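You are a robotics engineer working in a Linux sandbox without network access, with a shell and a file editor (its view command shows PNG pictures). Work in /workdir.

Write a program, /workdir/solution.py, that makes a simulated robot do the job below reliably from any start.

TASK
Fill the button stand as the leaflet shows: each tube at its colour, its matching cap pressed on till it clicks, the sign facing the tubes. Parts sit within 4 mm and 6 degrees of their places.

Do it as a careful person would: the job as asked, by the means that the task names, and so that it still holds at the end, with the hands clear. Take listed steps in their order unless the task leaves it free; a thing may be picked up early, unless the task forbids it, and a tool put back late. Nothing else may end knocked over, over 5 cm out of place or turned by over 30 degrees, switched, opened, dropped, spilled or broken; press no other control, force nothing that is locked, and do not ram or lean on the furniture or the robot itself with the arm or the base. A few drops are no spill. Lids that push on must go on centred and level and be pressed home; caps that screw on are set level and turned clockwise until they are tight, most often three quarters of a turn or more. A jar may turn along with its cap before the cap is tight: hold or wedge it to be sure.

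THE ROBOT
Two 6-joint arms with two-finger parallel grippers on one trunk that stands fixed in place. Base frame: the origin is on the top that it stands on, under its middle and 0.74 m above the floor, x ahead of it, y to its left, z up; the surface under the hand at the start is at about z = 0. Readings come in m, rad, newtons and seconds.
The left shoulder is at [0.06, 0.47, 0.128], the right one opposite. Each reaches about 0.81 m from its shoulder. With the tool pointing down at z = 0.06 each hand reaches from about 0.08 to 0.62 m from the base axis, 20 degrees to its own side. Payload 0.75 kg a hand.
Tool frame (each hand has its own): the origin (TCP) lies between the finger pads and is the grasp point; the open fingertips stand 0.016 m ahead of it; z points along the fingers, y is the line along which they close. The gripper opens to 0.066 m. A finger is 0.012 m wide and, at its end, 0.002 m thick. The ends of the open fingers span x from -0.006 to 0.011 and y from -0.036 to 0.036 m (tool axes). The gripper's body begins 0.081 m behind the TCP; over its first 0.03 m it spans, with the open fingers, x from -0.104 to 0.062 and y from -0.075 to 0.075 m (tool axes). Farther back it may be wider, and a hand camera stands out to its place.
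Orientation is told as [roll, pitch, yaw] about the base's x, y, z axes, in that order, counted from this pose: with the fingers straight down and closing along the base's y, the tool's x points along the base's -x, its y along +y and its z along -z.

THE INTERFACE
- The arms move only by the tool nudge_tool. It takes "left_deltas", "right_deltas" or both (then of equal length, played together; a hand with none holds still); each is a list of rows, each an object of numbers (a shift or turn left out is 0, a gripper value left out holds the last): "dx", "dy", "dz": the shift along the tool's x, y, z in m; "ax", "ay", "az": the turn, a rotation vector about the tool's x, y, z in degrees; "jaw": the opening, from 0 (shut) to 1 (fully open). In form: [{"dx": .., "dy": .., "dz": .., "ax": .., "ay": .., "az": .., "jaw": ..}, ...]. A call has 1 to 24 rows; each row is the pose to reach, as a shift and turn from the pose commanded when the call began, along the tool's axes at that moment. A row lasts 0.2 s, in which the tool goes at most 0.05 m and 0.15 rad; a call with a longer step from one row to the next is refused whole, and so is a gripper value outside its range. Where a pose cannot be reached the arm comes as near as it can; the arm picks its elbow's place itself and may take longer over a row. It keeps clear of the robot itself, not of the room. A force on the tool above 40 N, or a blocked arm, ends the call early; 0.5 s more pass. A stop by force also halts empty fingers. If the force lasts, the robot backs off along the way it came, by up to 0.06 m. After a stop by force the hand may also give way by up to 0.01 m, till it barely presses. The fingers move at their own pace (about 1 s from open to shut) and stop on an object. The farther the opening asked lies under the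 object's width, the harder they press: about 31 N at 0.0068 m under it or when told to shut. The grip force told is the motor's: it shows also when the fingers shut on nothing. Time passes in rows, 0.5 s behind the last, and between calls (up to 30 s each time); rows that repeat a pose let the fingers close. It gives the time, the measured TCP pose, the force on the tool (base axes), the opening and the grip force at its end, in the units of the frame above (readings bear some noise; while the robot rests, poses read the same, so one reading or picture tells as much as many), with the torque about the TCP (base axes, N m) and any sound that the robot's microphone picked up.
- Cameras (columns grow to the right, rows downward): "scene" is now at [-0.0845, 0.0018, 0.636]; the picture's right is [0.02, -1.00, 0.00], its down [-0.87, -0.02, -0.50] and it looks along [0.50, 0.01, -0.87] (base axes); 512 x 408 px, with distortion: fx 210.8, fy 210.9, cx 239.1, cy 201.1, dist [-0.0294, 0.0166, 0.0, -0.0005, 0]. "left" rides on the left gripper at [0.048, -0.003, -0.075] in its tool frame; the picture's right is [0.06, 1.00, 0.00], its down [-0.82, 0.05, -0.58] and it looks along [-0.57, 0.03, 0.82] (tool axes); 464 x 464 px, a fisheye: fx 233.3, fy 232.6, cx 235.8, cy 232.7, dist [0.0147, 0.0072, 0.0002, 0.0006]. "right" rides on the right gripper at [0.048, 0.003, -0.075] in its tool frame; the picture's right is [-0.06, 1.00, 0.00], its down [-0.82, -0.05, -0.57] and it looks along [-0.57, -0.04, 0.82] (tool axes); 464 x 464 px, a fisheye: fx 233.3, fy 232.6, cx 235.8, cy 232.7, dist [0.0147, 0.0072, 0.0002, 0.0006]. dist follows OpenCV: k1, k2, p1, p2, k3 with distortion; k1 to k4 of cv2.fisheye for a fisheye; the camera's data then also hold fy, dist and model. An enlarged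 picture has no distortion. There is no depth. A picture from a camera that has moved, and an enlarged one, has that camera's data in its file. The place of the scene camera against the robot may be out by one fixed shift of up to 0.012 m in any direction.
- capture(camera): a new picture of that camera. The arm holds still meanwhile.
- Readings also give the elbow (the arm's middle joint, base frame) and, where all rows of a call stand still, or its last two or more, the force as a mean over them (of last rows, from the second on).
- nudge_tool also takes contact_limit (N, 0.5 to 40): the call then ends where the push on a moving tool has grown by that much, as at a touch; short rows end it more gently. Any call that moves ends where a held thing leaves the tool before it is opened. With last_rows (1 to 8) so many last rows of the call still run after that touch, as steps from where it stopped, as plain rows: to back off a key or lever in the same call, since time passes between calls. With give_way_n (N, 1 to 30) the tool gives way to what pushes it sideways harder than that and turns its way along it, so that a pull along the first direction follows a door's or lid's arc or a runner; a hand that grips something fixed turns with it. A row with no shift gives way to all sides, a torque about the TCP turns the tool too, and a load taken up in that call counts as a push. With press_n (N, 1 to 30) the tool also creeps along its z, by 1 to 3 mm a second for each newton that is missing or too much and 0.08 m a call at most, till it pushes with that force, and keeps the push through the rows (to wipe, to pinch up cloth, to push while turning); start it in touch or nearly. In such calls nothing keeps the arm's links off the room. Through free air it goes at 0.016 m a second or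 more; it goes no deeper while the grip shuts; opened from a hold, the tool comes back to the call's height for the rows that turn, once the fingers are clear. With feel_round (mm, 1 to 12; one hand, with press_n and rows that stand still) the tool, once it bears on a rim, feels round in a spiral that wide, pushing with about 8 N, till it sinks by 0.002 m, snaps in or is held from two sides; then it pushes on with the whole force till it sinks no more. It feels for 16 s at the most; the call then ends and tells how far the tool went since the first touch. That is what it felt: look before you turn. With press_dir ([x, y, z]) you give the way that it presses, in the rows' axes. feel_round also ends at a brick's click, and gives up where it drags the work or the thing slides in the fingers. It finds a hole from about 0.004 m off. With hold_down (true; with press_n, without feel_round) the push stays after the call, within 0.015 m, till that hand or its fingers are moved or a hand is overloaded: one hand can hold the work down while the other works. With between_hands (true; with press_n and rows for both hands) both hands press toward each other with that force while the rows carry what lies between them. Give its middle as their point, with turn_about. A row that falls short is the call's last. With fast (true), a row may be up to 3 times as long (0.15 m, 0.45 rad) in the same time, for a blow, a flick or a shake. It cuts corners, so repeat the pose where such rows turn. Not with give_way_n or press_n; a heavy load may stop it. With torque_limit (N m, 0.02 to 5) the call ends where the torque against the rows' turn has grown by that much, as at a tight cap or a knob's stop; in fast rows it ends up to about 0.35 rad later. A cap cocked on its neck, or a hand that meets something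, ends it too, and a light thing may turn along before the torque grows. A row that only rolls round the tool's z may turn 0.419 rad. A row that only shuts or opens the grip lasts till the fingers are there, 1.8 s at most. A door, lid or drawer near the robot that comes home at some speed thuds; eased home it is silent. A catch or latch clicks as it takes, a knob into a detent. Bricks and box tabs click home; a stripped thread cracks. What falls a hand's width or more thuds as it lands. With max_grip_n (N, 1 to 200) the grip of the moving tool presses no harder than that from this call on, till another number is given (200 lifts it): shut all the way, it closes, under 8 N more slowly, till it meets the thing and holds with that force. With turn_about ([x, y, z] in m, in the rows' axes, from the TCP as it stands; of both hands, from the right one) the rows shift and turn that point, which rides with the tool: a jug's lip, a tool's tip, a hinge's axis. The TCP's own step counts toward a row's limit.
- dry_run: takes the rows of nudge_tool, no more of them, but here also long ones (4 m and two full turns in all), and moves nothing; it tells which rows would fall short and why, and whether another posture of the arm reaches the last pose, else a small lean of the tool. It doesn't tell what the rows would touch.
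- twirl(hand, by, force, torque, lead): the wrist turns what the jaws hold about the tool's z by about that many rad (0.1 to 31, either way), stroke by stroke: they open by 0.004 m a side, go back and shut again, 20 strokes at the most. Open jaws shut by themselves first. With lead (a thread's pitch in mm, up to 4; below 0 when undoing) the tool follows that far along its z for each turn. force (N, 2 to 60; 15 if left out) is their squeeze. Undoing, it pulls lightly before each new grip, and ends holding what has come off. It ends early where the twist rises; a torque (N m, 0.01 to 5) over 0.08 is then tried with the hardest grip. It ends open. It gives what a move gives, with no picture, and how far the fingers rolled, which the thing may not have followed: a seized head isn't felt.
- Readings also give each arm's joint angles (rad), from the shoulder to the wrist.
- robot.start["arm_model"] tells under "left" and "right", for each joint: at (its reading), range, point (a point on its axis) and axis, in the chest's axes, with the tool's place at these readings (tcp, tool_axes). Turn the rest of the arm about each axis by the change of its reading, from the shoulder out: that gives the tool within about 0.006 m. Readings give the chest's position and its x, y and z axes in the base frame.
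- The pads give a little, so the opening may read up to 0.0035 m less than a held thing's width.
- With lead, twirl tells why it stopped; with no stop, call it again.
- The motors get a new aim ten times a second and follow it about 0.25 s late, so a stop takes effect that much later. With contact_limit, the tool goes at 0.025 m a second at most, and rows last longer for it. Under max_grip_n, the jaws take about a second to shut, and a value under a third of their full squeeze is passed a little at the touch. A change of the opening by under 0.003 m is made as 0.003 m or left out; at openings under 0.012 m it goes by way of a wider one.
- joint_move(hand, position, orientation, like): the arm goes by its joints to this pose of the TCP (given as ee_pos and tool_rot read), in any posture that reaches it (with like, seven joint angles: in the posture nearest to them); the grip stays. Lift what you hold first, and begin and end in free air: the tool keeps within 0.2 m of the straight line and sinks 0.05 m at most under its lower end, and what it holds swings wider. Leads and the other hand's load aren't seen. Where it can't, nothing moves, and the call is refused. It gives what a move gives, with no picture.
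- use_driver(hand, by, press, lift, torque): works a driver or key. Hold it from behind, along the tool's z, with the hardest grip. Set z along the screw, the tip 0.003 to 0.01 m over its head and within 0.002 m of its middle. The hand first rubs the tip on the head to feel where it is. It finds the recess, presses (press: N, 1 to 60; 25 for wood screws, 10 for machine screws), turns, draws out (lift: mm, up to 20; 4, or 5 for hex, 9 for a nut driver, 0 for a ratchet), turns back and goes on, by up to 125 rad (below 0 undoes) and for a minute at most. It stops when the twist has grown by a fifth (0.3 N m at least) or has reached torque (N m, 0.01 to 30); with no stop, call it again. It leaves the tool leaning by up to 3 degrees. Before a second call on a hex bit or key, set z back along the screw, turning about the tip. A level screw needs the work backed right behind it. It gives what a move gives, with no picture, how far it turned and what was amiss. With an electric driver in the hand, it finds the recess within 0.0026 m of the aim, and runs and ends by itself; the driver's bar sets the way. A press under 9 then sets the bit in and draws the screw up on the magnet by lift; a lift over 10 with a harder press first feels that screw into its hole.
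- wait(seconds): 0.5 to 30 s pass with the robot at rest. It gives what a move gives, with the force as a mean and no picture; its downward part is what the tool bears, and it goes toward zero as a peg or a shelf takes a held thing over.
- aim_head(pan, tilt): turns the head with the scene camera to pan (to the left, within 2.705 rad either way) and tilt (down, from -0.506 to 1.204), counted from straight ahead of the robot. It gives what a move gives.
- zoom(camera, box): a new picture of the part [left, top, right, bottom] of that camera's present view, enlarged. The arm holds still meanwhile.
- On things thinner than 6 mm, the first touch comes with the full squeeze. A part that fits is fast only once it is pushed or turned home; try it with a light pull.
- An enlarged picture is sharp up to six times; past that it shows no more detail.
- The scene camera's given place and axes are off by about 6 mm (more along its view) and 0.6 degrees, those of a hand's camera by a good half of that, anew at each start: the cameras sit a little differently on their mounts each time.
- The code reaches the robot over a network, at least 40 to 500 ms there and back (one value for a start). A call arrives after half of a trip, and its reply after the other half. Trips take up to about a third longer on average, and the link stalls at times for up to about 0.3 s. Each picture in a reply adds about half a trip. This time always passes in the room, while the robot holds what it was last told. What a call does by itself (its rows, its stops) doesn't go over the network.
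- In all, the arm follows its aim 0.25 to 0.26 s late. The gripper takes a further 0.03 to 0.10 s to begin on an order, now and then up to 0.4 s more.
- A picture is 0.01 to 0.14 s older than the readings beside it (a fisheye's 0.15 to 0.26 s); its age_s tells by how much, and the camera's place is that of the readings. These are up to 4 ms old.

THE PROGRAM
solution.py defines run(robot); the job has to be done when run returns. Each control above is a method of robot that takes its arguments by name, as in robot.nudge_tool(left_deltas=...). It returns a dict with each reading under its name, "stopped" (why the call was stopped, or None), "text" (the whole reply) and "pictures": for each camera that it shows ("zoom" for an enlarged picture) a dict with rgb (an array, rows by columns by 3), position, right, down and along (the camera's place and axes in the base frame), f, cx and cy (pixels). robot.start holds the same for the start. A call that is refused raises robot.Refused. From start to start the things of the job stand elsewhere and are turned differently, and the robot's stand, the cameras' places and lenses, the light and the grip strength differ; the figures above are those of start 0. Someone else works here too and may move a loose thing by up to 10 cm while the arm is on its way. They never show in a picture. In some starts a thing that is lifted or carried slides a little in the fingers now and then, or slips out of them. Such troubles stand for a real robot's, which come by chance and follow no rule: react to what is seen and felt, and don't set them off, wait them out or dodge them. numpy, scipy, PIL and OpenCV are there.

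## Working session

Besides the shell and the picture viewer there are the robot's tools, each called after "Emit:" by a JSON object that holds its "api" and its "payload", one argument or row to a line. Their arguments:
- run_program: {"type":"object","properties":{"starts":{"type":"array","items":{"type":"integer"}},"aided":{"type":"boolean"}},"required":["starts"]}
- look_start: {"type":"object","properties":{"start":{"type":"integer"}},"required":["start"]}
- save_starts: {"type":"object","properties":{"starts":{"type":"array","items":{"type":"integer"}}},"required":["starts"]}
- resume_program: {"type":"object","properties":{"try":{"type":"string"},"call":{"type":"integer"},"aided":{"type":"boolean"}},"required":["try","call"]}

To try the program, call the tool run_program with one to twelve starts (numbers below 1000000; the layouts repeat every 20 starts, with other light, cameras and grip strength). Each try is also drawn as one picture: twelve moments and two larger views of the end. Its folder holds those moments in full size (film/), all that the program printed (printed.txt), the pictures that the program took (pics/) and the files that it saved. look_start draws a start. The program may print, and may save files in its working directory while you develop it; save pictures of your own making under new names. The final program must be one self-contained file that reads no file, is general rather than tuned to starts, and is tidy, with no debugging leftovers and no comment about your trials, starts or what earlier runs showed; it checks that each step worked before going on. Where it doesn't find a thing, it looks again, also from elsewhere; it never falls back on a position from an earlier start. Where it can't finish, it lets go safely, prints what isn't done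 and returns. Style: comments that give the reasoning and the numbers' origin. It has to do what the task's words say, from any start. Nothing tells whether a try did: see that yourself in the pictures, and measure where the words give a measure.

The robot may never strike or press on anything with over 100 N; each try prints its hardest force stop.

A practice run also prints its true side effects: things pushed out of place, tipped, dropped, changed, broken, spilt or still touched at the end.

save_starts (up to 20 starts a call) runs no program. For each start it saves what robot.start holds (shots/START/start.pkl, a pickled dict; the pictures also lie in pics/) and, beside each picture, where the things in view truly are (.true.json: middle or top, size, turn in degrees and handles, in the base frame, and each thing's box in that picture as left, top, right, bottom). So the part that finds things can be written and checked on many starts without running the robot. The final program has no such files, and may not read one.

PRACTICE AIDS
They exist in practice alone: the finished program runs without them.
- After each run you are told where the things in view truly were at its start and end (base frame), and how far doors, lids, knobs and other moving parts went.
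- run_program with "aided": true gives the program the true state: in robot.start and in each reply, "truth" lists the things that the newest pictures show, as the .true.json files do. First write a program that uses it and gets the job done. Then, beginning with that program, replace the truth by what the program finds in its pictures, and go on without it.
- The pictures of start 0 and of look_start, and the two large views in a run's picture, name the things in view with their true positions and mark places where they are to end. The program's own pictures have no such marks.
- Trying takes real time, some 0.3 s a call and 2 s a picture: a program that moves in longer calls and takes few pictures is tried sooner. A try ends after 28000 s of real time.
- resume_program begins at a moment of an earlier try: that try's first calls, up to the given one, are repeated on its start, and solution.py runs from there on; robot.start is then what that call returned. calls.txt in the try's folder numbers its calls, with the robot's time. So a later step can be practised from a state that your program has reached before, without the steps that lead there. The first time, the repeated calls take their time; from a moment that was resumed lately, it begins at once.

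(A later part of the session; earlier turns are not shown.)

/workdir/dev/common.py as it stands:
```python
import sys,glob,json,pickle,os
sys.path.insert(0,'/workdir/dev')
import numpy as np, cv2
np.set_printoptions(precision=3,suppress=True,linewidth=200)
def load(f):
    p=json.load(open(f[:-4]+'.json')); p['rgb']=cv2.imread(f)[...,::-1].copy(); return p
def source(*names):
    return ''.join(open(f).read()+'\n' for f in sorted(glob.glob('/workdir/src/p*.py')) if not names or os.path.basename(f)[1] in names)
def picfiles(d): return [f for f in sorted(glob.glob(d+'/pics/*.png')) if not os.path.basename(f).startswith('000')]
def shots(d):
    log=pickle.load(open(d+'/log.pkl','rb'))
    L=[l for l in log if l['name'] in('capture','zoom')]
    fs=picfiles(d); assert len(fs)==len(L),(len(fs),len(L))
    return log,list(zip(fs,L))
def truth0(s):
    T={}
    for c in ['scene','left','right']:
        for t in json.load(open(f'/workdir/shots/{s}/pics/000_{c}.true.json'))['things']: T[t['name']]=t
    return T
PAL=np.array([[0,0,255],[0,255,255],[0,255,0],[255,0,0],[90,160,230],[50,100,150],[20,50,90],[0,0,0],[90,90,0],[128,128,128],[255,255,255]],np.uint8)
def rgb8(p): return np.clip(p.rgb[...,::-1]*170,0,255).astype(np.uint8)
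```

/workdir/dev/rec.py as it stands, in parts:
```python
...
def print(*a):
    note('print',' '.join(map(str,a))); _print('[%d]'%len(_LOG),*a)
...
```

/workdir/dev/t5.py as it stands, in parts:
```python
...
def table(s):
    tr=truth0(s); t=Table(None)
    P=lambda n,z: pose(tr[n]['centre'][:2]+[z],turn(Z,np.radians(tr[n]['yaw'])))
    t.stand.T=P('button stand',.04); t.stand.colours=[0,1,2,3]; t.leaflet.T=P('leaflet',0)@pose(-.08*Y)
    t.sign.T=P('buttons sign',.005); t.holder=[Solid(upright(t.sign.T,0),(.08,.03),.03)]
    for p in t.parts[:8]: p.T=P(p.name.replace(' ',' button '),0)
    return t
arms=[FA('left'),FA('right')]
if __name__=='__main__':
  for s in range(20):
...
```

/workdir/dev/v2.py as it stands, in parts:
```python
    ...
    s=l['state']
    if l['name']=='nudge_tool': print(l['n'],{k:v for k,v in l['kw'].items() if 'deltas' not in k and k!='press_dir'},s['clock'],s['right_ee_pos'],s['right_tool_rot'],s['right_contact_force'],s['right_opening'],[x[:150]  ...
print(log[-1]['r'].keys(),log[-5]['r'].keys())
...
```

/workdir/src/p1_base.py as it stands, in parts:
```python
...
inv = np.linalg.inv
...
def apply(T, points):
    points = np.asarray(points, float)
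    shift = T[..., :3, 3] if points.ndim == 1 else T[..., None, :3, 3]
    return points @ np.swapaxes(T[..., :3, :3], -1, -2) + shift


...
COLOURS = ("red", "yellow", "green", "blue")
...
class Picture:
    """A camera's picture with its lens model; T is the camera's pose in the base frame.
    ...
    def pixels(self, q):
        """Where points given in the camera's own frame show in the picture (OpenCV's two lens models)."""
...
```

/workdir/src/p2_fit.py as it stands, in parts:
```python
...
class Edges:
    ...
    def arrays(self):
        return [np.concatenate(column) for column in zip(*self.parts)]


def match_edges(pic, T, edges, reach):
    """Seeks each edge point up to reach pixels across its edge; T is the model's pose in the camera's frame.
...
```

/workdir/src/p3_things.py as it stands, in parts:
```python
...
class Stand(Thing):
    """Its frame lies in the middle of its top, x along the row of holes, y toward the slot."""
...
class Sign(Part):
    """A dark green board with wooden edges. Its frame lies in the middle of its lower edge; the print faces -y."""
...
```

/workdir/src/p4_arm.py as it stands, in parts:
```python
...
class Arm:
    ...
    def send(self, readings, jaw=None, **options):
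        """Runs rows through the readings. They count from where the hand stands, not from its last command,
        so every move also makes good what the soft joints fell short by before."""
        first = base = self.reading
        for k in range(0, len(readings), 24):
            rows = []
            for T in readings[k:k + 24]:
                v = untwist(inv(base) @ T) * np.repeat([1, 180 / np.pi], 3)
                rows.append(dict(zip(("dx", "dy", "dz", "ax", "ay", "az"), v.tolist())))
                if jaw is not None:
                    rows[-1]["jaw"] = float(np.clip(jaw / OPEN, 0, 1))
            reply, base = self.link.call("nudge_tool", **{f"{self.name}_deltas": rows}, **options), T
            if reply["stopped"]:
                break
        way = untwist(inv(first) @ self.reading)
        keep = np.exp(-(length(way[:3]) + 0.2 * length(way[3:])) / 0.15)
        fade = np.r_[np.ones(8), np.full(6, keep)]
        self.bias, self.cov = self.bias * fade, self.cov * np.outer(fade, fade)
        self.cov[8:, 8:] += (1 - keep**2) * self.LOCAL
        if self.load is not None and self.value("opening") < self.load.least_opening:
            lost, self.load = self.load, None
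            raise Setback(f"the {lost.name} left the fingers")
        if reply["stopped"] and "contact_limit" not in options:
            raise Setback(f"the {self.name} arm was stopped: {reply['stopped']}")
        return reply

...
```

```bash
cd /workdir; cat > dev/lg.py <<'E'
from common import *
exec(source('1','2','3','4','5','6'))
def rundir(a): return sorted(glob.glob(f'/workdir/runs/{a}*'))[-1] if '_' in a else sorted(glob.glob(f'/workdir/runs/*_start{a}'))[-1]
def getlog(d):
    log=pickle.load(open(d+'/log.pkl','rb')); fs=iter(picfiles(d))
    for l in log:
        if l['name'] in('capture','zoom'): l['file']=next(fs,None)
    return log
def tname(n): return 'buttons sign' if n=='sign' else 'button stand' if n=='stand' else n.replace(' ',' button ')
def f(v,k=1,p=1): return '['+' '.join(f'%.{p}f'%(x*k) for x in np.ravel(v))+']'
def line(l,track=None):
    kw=l['kw']; h=next((k[:-7] for k in kw if k.endswith('_deltas')),kw.get('camera'))
    o=f"{l['n']} {l['where'][-30:]} {l['name'][:4]} {str(h)[0]}"
    if l['name']=='nudge_tool':
        a=l['arms'][h]; s=l['state']
        o+=f" n{kw[h+'_deltas'][0]} p{f(a['tool'][:3,3],1e3)} F{f(s[h+'_contact_force'])} o{s[h+'_opening']*1e3:.1f}"+''.join(f' {k[:7]}={v}' for k,v in kw.items() if 'deltas' not in k and k!='press_dir')
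        if l['stopped']: o+=' STOP '+l['stopped'][:18]+'..'+l['stopped'].split(':',1)[-1][:25]
        o+=''.join(' '+x for x in l['text'].split('\n') if x.startswith('heard'))
    for n in l['notes']:
        if n[0]=='fit': d=n[1]; o+=f" | {d['thing']} {f(d['x'][:3],1e3)}{f(d['x'][3:],57.3)} {d['hits']}/{d['share']:.2f}"
        else: o+=' || '+str(n[1])
    for t in l['truth'] or []:
        if track and t['name'] in map(tname,track): o+=f" <{t['name'][:3]+t['name'][-3:]} {f(t['centre'],1e3,0)} t{t['tilt']}>"
    return o
if __name__=='__main__':
    log=getlog(rundir(sys.argv[1]))
    for r in sys.argv[2].split(','):
        a,b=map(int,r.split('-'))
        for l in log[a-1:b]: print(line(l,sys.argv[3:]))
E
cd dev; python3 lg.py 1 8-22,50-72 'yellow tube'; python3 lg.py 1 143-160 'red cap'
```

```text
8 survey>survey zoom s | sign [2.0 -1.5 -1.0][0.0 0.1 -1.9] 168/0.65 <yelube [324 302 45] t0>
9 fetch>calibrate>vantage>travel nudg l n18 p[264.0 86.5 195.8] F[-1.8 3.7 -1.1] o65.9 <yelube [324 302 45] t0>
10 fetch>calibrate>vantage capt l | fingers [-3.1 0.5 4.9][0.0 -0.1 -0.2] 108/0.86 | stand [3.4 7.1 -0.6][-1.7 1.1 -4.4] 392/0.94 <yelube [324 302 45] t0>
11 fetch>calibrate>vantage>travel nudg l n8 p[268.3 75.2 194.6] F[1.9 -4.5 0.6] o65.9 <yelube [324 302 45] t0>
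12 fetch>calibrate>vantage capt l | stand [-0.4 -0.8 -0.4][-0.0 -0.0 -0.1] 402/0.95 <yelube [324 302 45] t0>
13 fetch>calibrate>vantage>travel nudg l n13 p[260.4 80.3 203.2] F[-1.2 1.7 -2.0] o65.9 <yelube [324 302 45] t0>
14 fetch>calibrate>vantage capt l | stand [0.5 -0.5 0.4][0.0 -0.0 -0.1] 409/0.98 <yelube [324 302 45] t0>
15 fetch>travel nudg l n15 p[408.2 304.6 125.4] F[0.8 -1.3 1.7] o54.0 <yelube [324 302 45] t0>
16 fetch capt l | red tube [-0.2 0.3 -1.7][-0.0 0.2 -0.0] 121/0.74 <yelube [324 302 45] t0>
17 fetch>settle nudg l n9 p[407.6 313.6 125.4] F[0.0 0.2 1.5] o54.0 <yelube [324 302 45] t0>
18 fetch>settle nudg l n8 p[404.9 310.7 123.9] F[0.4 -0.1 1.5] o54.0 <yelube [324 302 45] t0>
19 fetch>settle nudg l n9 p[405.7 309.2 123.4] F[0.1 -0.1 0.7] o54.0 <yelube [324 302 45] t0>
20 fetch capt l | red tube [0.0 -0.1 0.2][0.0 0.2 -0.0] 120/0.74 <yelube [324 302 45] t0>
21 fetch>lower nudg l n13 p[405.6 309.0 71.5] F[0.5 -0.7 1.2] o54.0 contact=6 <yelube [324 302 45] t0>
22 fetch capt l | red tube [-0.5 1.1 2.1][0.1 1.0 0.0] 108/0.66 <yelube [324 302 45] t0>
50 fetch>lower nudg l n13 p[325.0 305.7 70.4] F[-0.4 -0.6 1.1] o54.4 contact=6 <yelube [324 302 45] t0>
51 fetch capt l | yellow tube [-1.0 0.8 2.8][0.3 0.3 0.0] 104/0.64 <yelube [324 302 45] t0>
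52 fetch>jaws nudg l n1 p[324.4 304.8 69.1] F[-0.4 0.6 4.3] o30.4 <yelube [324 301 45] t0>
53 fetch nudg l n8 p[319.6 307.5 119.5] F[-0.5 -0.1 -2.6] o30.4 <yelube [318 304 96] t2>
54 deliver>travel nudg l n14 p[315.1 59.5 198.9] F[-0.3 3.5 -1.6] o30.4 <yelube [312 57 175] t2>
55 deliver>put_tube>sight capt l | stand [-0.3 -0.0 0.2][0.1 0.0 0.1] 299/0.78 | yellow tube [0.7 -0.4 0.8][-0.3 -0.7 0.0] 113/0.69 <yelube [312 57 174] t1>
56 deliver>put_tube>hover>settle nudg l n20 p[315.5 53.7 123.8] F[0.5 -1.1 0.7] o30.4 <yelube [312 51 100] t1>
57 deliver>put_tube>hover>settle nudg l n8 p[311.3 58.2 113.5] F[1.2 -0.7 -0.3] o30.4 <yelube [307 56 89] t0>
58 deliver>put_tube>hover>settle nudg l n10 p[312.1 57.3 116.8] F[1.6 -2.1 0.8] o30.4 <yelube [308 55 93] t0>
59 deliver>put_tube>hover>sight capt l | stand [0.1 -0.2 0.4][0.1 -0.2 0.0] 250/0.68 | yellow tube [-0.2 0.3 0.3][-0.1 0.0 0.0] 112/0.69 <yelube [308 55 93] t0>
60 deliver>put_tube>lower nudg l n18 p[312.6 57.1 106.1] F[-0.9 0.8 0.2] o30.4 contact=5 STOP stopped in row 10 .. the force on the tool ch <yelube [308 54 82] t1>
61 deliver>put_tube>lower nudg l n14 p[313.1 57.6 105.7] F[-0.4 1.0 -0.9] o30.4 contact=5 STOP stopped in row 4 (.. the force on the tool ch || yellow tube: it met the hole's rim <yelube [309 55 82] t0>
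62 deliver>put_tube nudg l n7 p[312.2 58.9 133.1] F[-0.3 0.0 -2.9] o30.4 <yelube [308 57 109] t2>
63 deliver>put_tube>sight capt l | stand [0.2 0.0 -0.1][0.1 0.0 0.1] 266/0.72 | yellow tube [0.2 -0.1 -0.1][0.4 0.9 -0.0] 111/0.68 <yelube [308 57 109] t2>
64 deliver>put_tube>hover>settle nudg l n8 p[315.3 55.0 129.7] F[1.0 -2.9 0.2] o30.4 <yelube [312 52 106] t1>
65 deliver>put_tube>hover>settle nudg l n8 p[311.8 56.9 123.0] F[1.2 -1.5 0.8] o30.4 <yelube [308 54 99] t1>
66 deliver>put_tube>hover>settle nudg l n8 p[311.6 58.4 122.3] F[0.1 0.7 0.6] o30.4 <yelube [308 56 98] t0>
67 deliver>put_tube>hover>settle nudg l n8 p[312.6 56.9 119.4] F[0.4 -0.4 0.3] o30.4 <yelube [309 54 95] t1>
68 deliver>put_tube>hover>sight capt l | stand [-0.3 -0.1 0.3][-0.0 -0.1 -0.1] 251/0.69 | yellow tube [0.0 0.0 -0.0][-0.0 0.0 -0.0] 107/0.66 <yelube [309 54 95] t1>
69 deliver>put_tube>hover>settle nudg l n9 p[312.2 58.0 118.8] F[0.9 -0.3 0.9] o30.4 <yelube [308 55 95] t0>
70 deliver>put_tube>hover>sight capt l | stand [0.2 -0.3 0.1][0.1 0.0 0.1] 250/0.68 | yellow tube [0.0 -0.0 -0.0][0.0 0.0 -0.0] 108/0.66 <yelube [308 55 95] t0>
71 deliver>put_tube>lower nudg l n18 p[311.6 57.7 82.9] F[-0.1 0.6 -0.9] o30.4 contact=5 STOP stopped in row 16 .. the force on the tool ch <yelube [308 55 59] t0>
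72 deliver>put_tube>lower nudg l n7 p[312.3 56.8 83.0] F[-0.4 0.0 2.2] o30.4 contact=5 STOP stopped in row 6 (.. the force on the tool ch <yelube [308 54 59] t0>
143 fetch capt l | red cap [0.2 -0.3 0.2][0.0 0.1 -0.0] 58/0.55 <redcap [280 -124 10] t0>
144 fetch>jaws nudg l n1 p[283.9 -119.5 17.8] F[1.0 0.2 4.0] o36.7 <redcap [279 -125 10] t0>
145 fetch nudg l n7 p[282.2 -114.7 41.9] F[0.3 0.4 -2.7] o36.7 <redcap [277 -120 34] t2>
146 deliver>travel nudg l n12 p[366.3 47.8 184.2] F[1.9 -3.5 0.7] o36.7 <redcap [365 41 176] t1>
147 deliver>put_cap>sight capt l | stand [-0.6 -0.6 -0.2][-0.1 -0.0 -0.0] 177/0.82 | red cap [0.2 -0.1 2.1][2.0 1.7 0.0] 87/0.82 | red tube [-0.8 1.4 -0.6][-0.8 -0.3 -0.0] 98/0.60 <redcap [364 42 176] t1>
148 deliver>put_cap>hover>settle nudg l n15 p[370.0 55.2 141.5] F[0.7 -0.9 1.0] o36.7 <redcap [369 49 132] t3>
149 deliver>put_cap>hover>settle nudg l n7 p[368.2 50.1 132.2] F[0.3 -0.7 1.7] o36.7 <redcap [367 44 123] t3>
150 deliver>put_cap>hover>settle nudg l n9 p[367.3 50.6 131.1] F[1.4 -0.6 0.9] o36.7 <redcap [366 44 122] t2>
151 deliver>put_cap>hover>sight capt l | stand [-0.3 -0.2 -0.0][-0.0 -0.1 -0.1] 158/0.68 | red cap [0.2 -0.5 -0.4][1.2 0.5 0.0] 82/0.77 <redcap [366 44 122] t2>
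152 deliver>put_cap>lower nudg l n14 p[367.0 50.5 109.0] F[-1.8 2.9 0.8] o36.7 contact=4 STOP stopped in row 12 .. the force on the tool ch heard: snap <redcap [365 45 100] t2>
153 deliver>put_cap>lower nudg l n7 p[368.1 49.3 109.0] F[-0.5 1.4 1.1] o36.7 contact=4 STOP stopped in row 7 (.. the force on the tool ch <redcap [367 43 100] t2>
154 deliver>put_cap>press>lower nudg l n22 p[369.4 48.5 109.3] F[0.0 0.2 1.5] o36.7 contact=9 STOP stopped in row 6 (.. the force on the tool ch <redcap [368 42 101] t3>
155 deliver>put_cap>press>lower nudg l n22 p[369.3 48.7 109.0] F[0.9 -0.2 0.8] o36.5 contact=12 STOP stopped in row 8 (.. the force on the tool ch <redcap [368 42 101] t3>
156 deliver>put_cap>press>lower nudg l n22 p[371.2 46.9 109.0] F[-2.1 1.8 1.9] o36.5 contact=15 STOP stopped in row 9 (.. the force on the tool ch <redcap [370 40 101] t5>
157 deliver>put_cap>let_go>jaws nudg l n1 p[369.9 46.6 108.8] F[-0.4 0.7 0.2] o48.5 <redcap [366 46 100] t0>
158 deliver>put_cap>let_go nudg l n7 p[369.1 48.4 137.0] F[0.6 0.1 -1.8] o48.5 || red cap: it didn't click <redcap [366 46 100] t0>
159 survey>park>travel nudg l n20 p[280.4 442.7 269.5] F[0.7 -0.9 1.0] o48.5 <redcap [366 46 100] t0>
160 survey>survey capt s <redcap [366 46 100] t0>
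```

```bash
cd /workdir/dev; python3 lg.py 1 93-94,481-494 sign | cut -c1-220; cat > dr.py <<'E'
from lg import *
def thing_of(n):
    if n=='sign': return Sign()
    if n=='stand': s=Stand(); s.colours=[0,1,2,3]; return s
    if n=='fingers': return None
    c,k=n.split(); return {'tube':Tube,'cap':Cap}[k](COLOURS.index(c))
def picture(l,log):
    w=None
    if l['name']=='zoom':
        p=[k for k in log[:l['n']] if k['name']=='capture' and k['kw']['camera']==l['kw']['camera']][-1]; w=Picture(load(p['file'])).white
    return Picture(load(l['file']),w)
def overlay(pic,items,sc=2):
    im=cv2.resize(rgb8(pic),None,fx=sc,fy=sc,interpolation=cv2.INTER_CUBIC)
    for th,C in items:
        e=(th.edges if th else finger_edges)(inv(C)[:3,3])
        for p in pic.pixels(apply(C,e.arrays()[0])): cv2.circle(im,tuple(np.rint(np.clip((p+.5)*sc-.5,-9,5000)).astype(int)),1,(255,0,255),-1)
        for p in match_edges(pic,C,e,2)[1]: cv2.circle(im,tuple(np.rint((p+.5)*sc-.5).astype(int)),1,(0,255,0),-1)
    return im
def draw(l,log,sc=2,plain=False):
    im=overlay(picture(l,log),[] if plain else [(thing_of(n[1]['thing']),n[1]['C']) for n in l['notes'] if n[0]=='fit'],sc)
    cv2.putText(im,str(l['n']),(im.shape[1]//2-20,20),0,.7,(0,255,255),2); return im
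def tile(ims,cols):
    h=max(i.shape[0] for i in ims); w=max(i.shape[1] for i in ims)
    W=np.zeros((h*((len(ims)+cols-1)//cols),w*cols,3),np.uint8)
    for k,i in enumerate(ims): W[h*(k//cols):h*(k//cols)+i.shape[0],w*(k%cols):w*(k%cols)+i.shape[1]]=i
    return W
if __name__=='__main__':
    # dr.py run n,n,n [scale] [crop] [plain]
    log=getlog(rundir(sys.argv[1])); sc=float(sys.argv[3]) if len(sys.argv)>3 else 1; cr=int(sys.argv[4]) if len(sys.argv)>4 else 0
    ims=[draw(log[int(n)-1],log,sc,len(sys.argv)>5) for n in sys.argv[2].split(',')]
    if cr: ims=[i[:int(370*sc),int(cr*sc):-int(cr*sc)] for i in ims]
    cv2.imwrite('/workdir/view/a.png',tile(ims,min(len(ims),max(1,1900//ims[0].shape[1]))))
E
python3 dr.py 1 94,483,487,493 2 115
```

```text
93 deliver>put_tube>hover>settle nudg l n8 p[255.8 64.6 121.4] F[0.0 -0.9 0.3] o30.4 <butign [346 -249 85] t0>
94 deliver>put_tube>hover>sight capt l | stand [-0.2 -0.2 0.5][0.1 0.2 0.0] 238/0.58 | green tube [-0.0 -0.2 -0.3][0.3 0.0 0.0] 106/0.65 | green tube [0.1 -0.2 -0.4][0.3 0.1 -0.0] 99/0.61 || green tube: not seen in the f
481 fetch capt r | sign [-6.5 -2.9 -3.6][-0.0 -0.1 -0.1] 67/0.61 <butign [346 -249 85] t0>
482 fetch>settle nudg r n10 p[351.8 -250.6 206.8] F[-0.9 0.5 1.6] o33.6 <butign [346 -249 85] t0>
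483 fetch>settle nudg r n8 p[350.0 -255.2 200.9] F[0.2 0.6 1.6] o33.6 <butign [346 -249 85] t0>
484 fetch>settle nudg r n9 p[349.6 -252.0 202.0] F[0.3 0.0 0.9] o33.6 <butign [346 -249 85] t0>
485 fetch>settle nudg r n9 p[349.5 -255.3 200.2] F[0.6 -0.1 1.2] o33.6 <butign [346 -249 85] t0>
486 fetch capt r | sign [-4.0 -0.5 -1.2][-0.1 0.0 0.1] 76/0.72 <butign [346 -249 85] t0>
487 fetch>settle nudg r n9 p[349.7 -249.8 200.2] F[0.4 0.3 1.1] o33.6 <butign [346 -249 85] t0>
488 fetch capt r | sign [-3.9 0.4 -1.6][0.0 0.1 -0.1] 84/0.83 <butign [346 -249 85] t0>
489 fetch>settle nudg r n9 p[350.3 -246.8 197.8] F[-0.2 -0.2 1.0] o33.6 <butign [346 -249 85] t0>
490 fetch capt r | sign [-3.4 -0.2 -0.6][0.0 0.2 -0.1] 90/0.88 <butign [346 -249 85] t0>
491 fetch>settle nudg r n9 p[349.7 -242.5 198.1] F[0.1 0.0 1.5] o33.6 <butign [346 -249 85] t0>
492 fetch>lower nudg r n12 p[349.8 -242.9 151.7] F[0.5 0.6 0.5] o33.6 contact=6 <butign [346 -249 85] t0>
493 fetch capt r | sign [1.2 -2.7 0.0][-0.5 0.0 -2.0] 13/0.10 <butign [346 -249 85] t0>
494 fetch nudg r n2 p[347.1 -242.9 185.7] F[-0.2 1.3 -1.3] o33.6 || sign: it isn't between the fingers <butign [346 -249 85] t0>Traceback (most recent call last):
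  File "/workdir/dev/dr.py", line 30, in <module>
    ims=[draw(log[int(n)-1],log,sc,len(sys.argv)>5) for n in sys.argv[2].split(',')]
         ~~~~^^^^^^^^^^^^^^^^^^^^^^^^^^^^^^^^^^^^^^
  File "/workdir/dev/dr.py", line 20, in draw
    im=overlay(picture(l,log),[] if plain else [(thing_of(n[1]['thing']),n[1]['C']) for n in l['notes'] if n[0]=='fit'],sc)
               ~~~~~~~^^^^^^^
  File "/workdir/dev/dr.py", line 11, in picture
    return Picture(load(l['file']),w)
                        ~^^^^^^^^
KeyError: 'file'
```

```bash
cd /workdir && ls && ls runs && wc -l src/* dev/*.py && cat build.sh && cat src/p1_base.py
```

```text
__pycache__
build.sh
dev
old
pics
runs
shots
solution.py
src
start0
view
002_start1
003_start11
004_start11
005_start0
005_start1
005_start2
005_start3
005_start4
005_start5
005_start6
005_start7
005_start8
005_start9
006_start2
007_start2
008_start1
   191 src/p1_base.py
   129 src/p2_fit.py
   281 src/p3_things.py
   247 src/p4_arm.py
   105 src/p5_plan.py
   147 src/p6_table.py
   260 src/p7_job.py
    21 dev/common.py
    32 dev/dr.py
    23 dev/e1.py
    31 dev/e2.py
    32 dev/e3.py
    51 dev/e4.py
    14 dev/ed.py
    47 dev/explib.py
    23 dev/geo.py
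    25 dev/kin.py
    29 dev/lg.py
    17 dev/m1.py
    27 dev/m2.py
    33 dev/m3.py
    26 dev/m4.py
    12 dev/m5.py
    20 dev/m6.py
    25 dev/m7.py
    61 dev/m8.py
    10 dev/mont.py
    38 dev/rec.py
    20 dev/t1.py
     9 dev/t2.py
    19 dev/t3.py
     7 dev/t4.py
    27 dev/t5.py
    13 dev/t6.py
    10 dev/v1.py
     7 dev/v2.py
    21 dev/v3.py
     7 dev/v4.py
    13 dev/v5.py
  2110 total
#!/bin/sh
cd /workdir; cat src/p*.py > solution.py; for f in "$@"; do cat dev/$f.py >> solution.py; done; python3 -m py_compile solution.py; wc -l solution.py
import cv2
import numpy as np
from scipy.ndimage import map_coordinates
from scipy.spatial.transform import Rotation

# ---------------------------------------------------------------- poses (4 x 4 matrices, singly or in stacks)

X, Y, Z = np.eye(3)
inv = np.linalg.inv


def length(v):
    return np.linalg.norm(v, axis=-1)


def unit(v):
    return v / np.maximum(length(v), 1e-12)[..., None]


def wrap(angle):
    return (angle + np.pi) % (2 * np.pi) - np.pi


def around(n):
    return np.arange(n) * 2 * np.pi / n


def radial(angles):
    return np.stack([np.cos(angles), np.sin(angles), np.zeros_like(angles)], -1)


def bearing(v):
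    return np.arctan2(v[..., 1], v[..., 0])


def turn(axis, angle):
    return Rotation.from_rotvec(np.multiply.outer(angle, axis)).as_matrix()


def pose(position=(0, 0, 0), axes=np.eye(3)):
    T = np.zeros(np.broadcast_shapes(np.shape(position)[:-1], np.shape(axes)[:-2]) + (4, 4))
    T[..., :3, :3], T[..., :3, 3], T[..., 3, 3] = axes, position, 1
    return T


def twist(v):
    """The pose given by a shift v[:3] and a rotation vector v[3:]."""
    v = np.asarray(v, float)
    return pose(v[..., :3], Rotation.from_rotvec(v[..., 3:]).as_matrix())


def untwist(T):
    return np.r_[T[:3, 3], Rotation.from_matrix(T[:3, :3]).as_rotvec()]


def raised(T, height):
    return pose(height * Z) @ T


def apply(T, points):
    points = np.asarray(points, float)
    shift = T[..., :3, 3] if points.ndim == 1 else T[..., None, :3, 3]
    return points @ np.swapaxes(T[..., :3, :3], -1, -2) + shift


def lean(T):
    """The angle between the pose's z axis and straight up."""
    return np.arccos(np.clip(T[2, 2], -1, 1))


# ---------------------------------------------------------------- pictures

COLOURS = ("red", "yellow", "green", "blue")
LABELS = RED, YELLOW, GREEN, BLUE, WOOD, SHADE, HOLLOW, BLACK, BOARD, GREY = range(10)
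# The first five labels' colours, as multiples of the grey table's.
TINT = np.array([[1.23, 0.44, 0.41], [1.46, 1.27, 0.38], [0.44, 0.93, 0.53], [0.40, 0.66, 1.16], [1.22, 0.95, 0.64]])
LUMA = np.ones(3)


def classify(rgb):
    """Labels each pixel. Hues: red 2, wood 32, yellow 48, green 132, the sign's board 155, blue 220 degrees.

    The bounds on brightness are low, since the hand shades what it is near.
    """
    h, s, v = np.moveaxis(cv2.cvtColor(rgb, cv2.COLOR_RGB2HSV), -1, 0)
    labels = np.full(h.shape, GREY, np.uint8)
    labels[v < 0.36] = BLACK
    woody = (h > 16) & (h <= 42) & (s > 0.24)
    labels[woody & (v > 0.16)] = HOLLOW
    labels[woody & (v > 0.45)] = SHADE
    labels[woody & (v > 0.72)] = WOOD
    labels[(h > 125) & (h < 190) & (s > 0.22) & (v > 0.1) & (v <= 0.5)] = BOARD
    labels[((h < 13) | (h > 345)) & (s > 0.42) & (v > 0.25)] = RED
    labels[(h > 42) & (h < 68) & (s > 0.48) & (v > 0.4)] = YELLOW
    labels[(h > 105) & (((h < 148) & (s > 0.32) & (v > 0.5)) | ((h < 141) & (s > 0.45) & (v > 0.22)))] = GREEN
    labels[(h > 205) & (h < 238) & (s > 0.42) & (v > 0.28)] = BLUE
    return labels


class Picture:
    """A camera's picture with its lens model; T is the camera's pose in the base frame.

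    The colours are divided by the table's (white), which takes out the camera's brightness and cast.
    """

    def __init__(self, data, white=None):
        axes = np.array([data["right"], data["down"], data["along"]], float).T
        self.T = pose(data["position"], Rotation.from_matrix(axes).as_matrix())
        self.f = np.array([data["f"], data.get("fy", data["f"])])
        self.c = np.array([data["cx"], data["cy"]])
        self.fisheye = data.get("model") == "fisheye"
        self.k = np.array(data.get("dist", np.zeros(5)), float)
        raw = np.asarray(data["rgb"], np.float32)
        self.size = np.array(raw.shape[1::-1])
        self.white = self.table_colour(raw) if white is None else white
        self.rgb = cv2.GaussianBlur(raw / self.white.astype(np.float32), (0, 0), 0.7)
        self.labels, self.pale = classify(self.rgb), self.rgb.min(-1)
        # Most of any picture is plain, so the median colour change over two pixels is the camera's grain.
        change = np.sqrt(sum(np.sum(cv2.Sobel(self.rgb, -1, *d, scale=0.25) ** 2, -1) for d in ((1, 0), (0, 1))))
        self.grain = float(np.median(change))
        self.busy = cv2.GaussianBlur(np.clip((change - 1.5 * self.grain) / 0.015, 0, 1), (0, 0), 1.5)

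    @staticmethod
    def table_colour(raw):
        px = raw[::3, ::3].reshape(-1, 3)
        top = px.max(1)
        grey = px[(top > 60) & (top - px.min(1) < 0.22 * top)]
        return np.median(grey, axis=0) if len(grey) > 200 else np.full(3, 140.0)

    def pixels(self, q):
        """Where points given in the camera's own frame show in the picture (OpenCV's two lens models)."""
        k = self.k
        if self.fisheye:
            r = np.maximum(np.hypot(q[..., 0], q[..., 1]), 1e-9)
            t = np.arctan2(r, q[..., 2])
            t2 = t * t
            bent = t * (1 + t2 * (k[0] + t2 * (k[1] + t2 * (k[2] + t2 * k[3]))))
            return q[..., :2] * (bent / r)[..., None] * self.f + self.c
        depth = np.maximum(q[..., 2], 1e-4)
        x, y = q[..., 0] / depth, q[..., 1] / depth
        r2 = x * x + y * y
        gain = 1 + r2 * (k[0] + r2 * (k[1] + r2 * k[4]))
        return np.stack([x * gain + 2 * k[2] * x * y + k[3] * (r2 + 2 * x * x),
                         y * gain + 2 * k[3] * x * y + k[2] * (r2 + 2 * y * y)], -1) * self.f + self.c

    def project(self, points):
        return self.pixels(apply(inv(self.T), points))

    def rays(self, uv):
        """Unit rays through pixels, in the base frame (the lens model, inverted by iteration)."""
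        uv = np.asarray(uv, float)
        p = (uv - self.c) / self.f
        for _ in range(8):
            if self.fisheye:
                t = np.maximum(length(p), 1e-9)[..., None]
                ray = np.concatenate([p / t * np.sin(t), np.cos(t)], -1)
            else:
                ray = unit(np.concatenate([p, np.ones_like(p[..., :1])], -1))
            p = p + (uv - self.pixels(ray)) / self.f
        return ray @ self.T[:3, :3].T

    def on_plane(self, uv, z):
        d = self.rays(uv)
        return self.T[:3, 3] + d * ((z - self.T[2, 3]) / np.minimum(d[..., 2:], -1e-3))

    def shows(self, uv, margin=0):
        return np.all((uv >= margin) & (uv <= self.size - 1 - margin), axis=-1)

    def sample(self, uv):
        at = [uv[..., 1], uv[..., 0]]
        return np.stack([map_coordinates(self.rgb[..., c], at, order=1, mode="nearest") for c in range(3)], -1)

    def look_up(self, table, uv, outside):
        u, v = np.moveaxis(np.clip(np.rint(uv), 0, self.size - 1).astype(int), -1, 0)
        return np.where(self.shows(uv), table[v, u], outside)

    def label_at(self, uv):
        """The label of each pixel; outside the picture BLACK, the arms' colour, which says nothing."""
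        return self.look_up(self.labels, uv, BLACK)

    def score(self, T, points, gains):
        """Sums the gains of the labels under the points, given in the frame(s) T of the camera's frame."""
        table = np.zeros(len(LABELS))
        table[list(gains)] = list(gains.values())
        return table[self.label_at(self.pixels(apply(T, np.reshape(points, (-1, 3)))))].sum(-1)

    def whiter(self, T, inside, outside):
        """Counts the points inside that are clearly whiter than their partners outside, and than the table."""
        a, b = (self.look_up(self.pale, self.pixels(apply(T, points)), 0) for points in (inside, outside))
        return np.clip((a - np.maximum(b, 0.95)) / 0.12, 0, 1).sum(-1)
```

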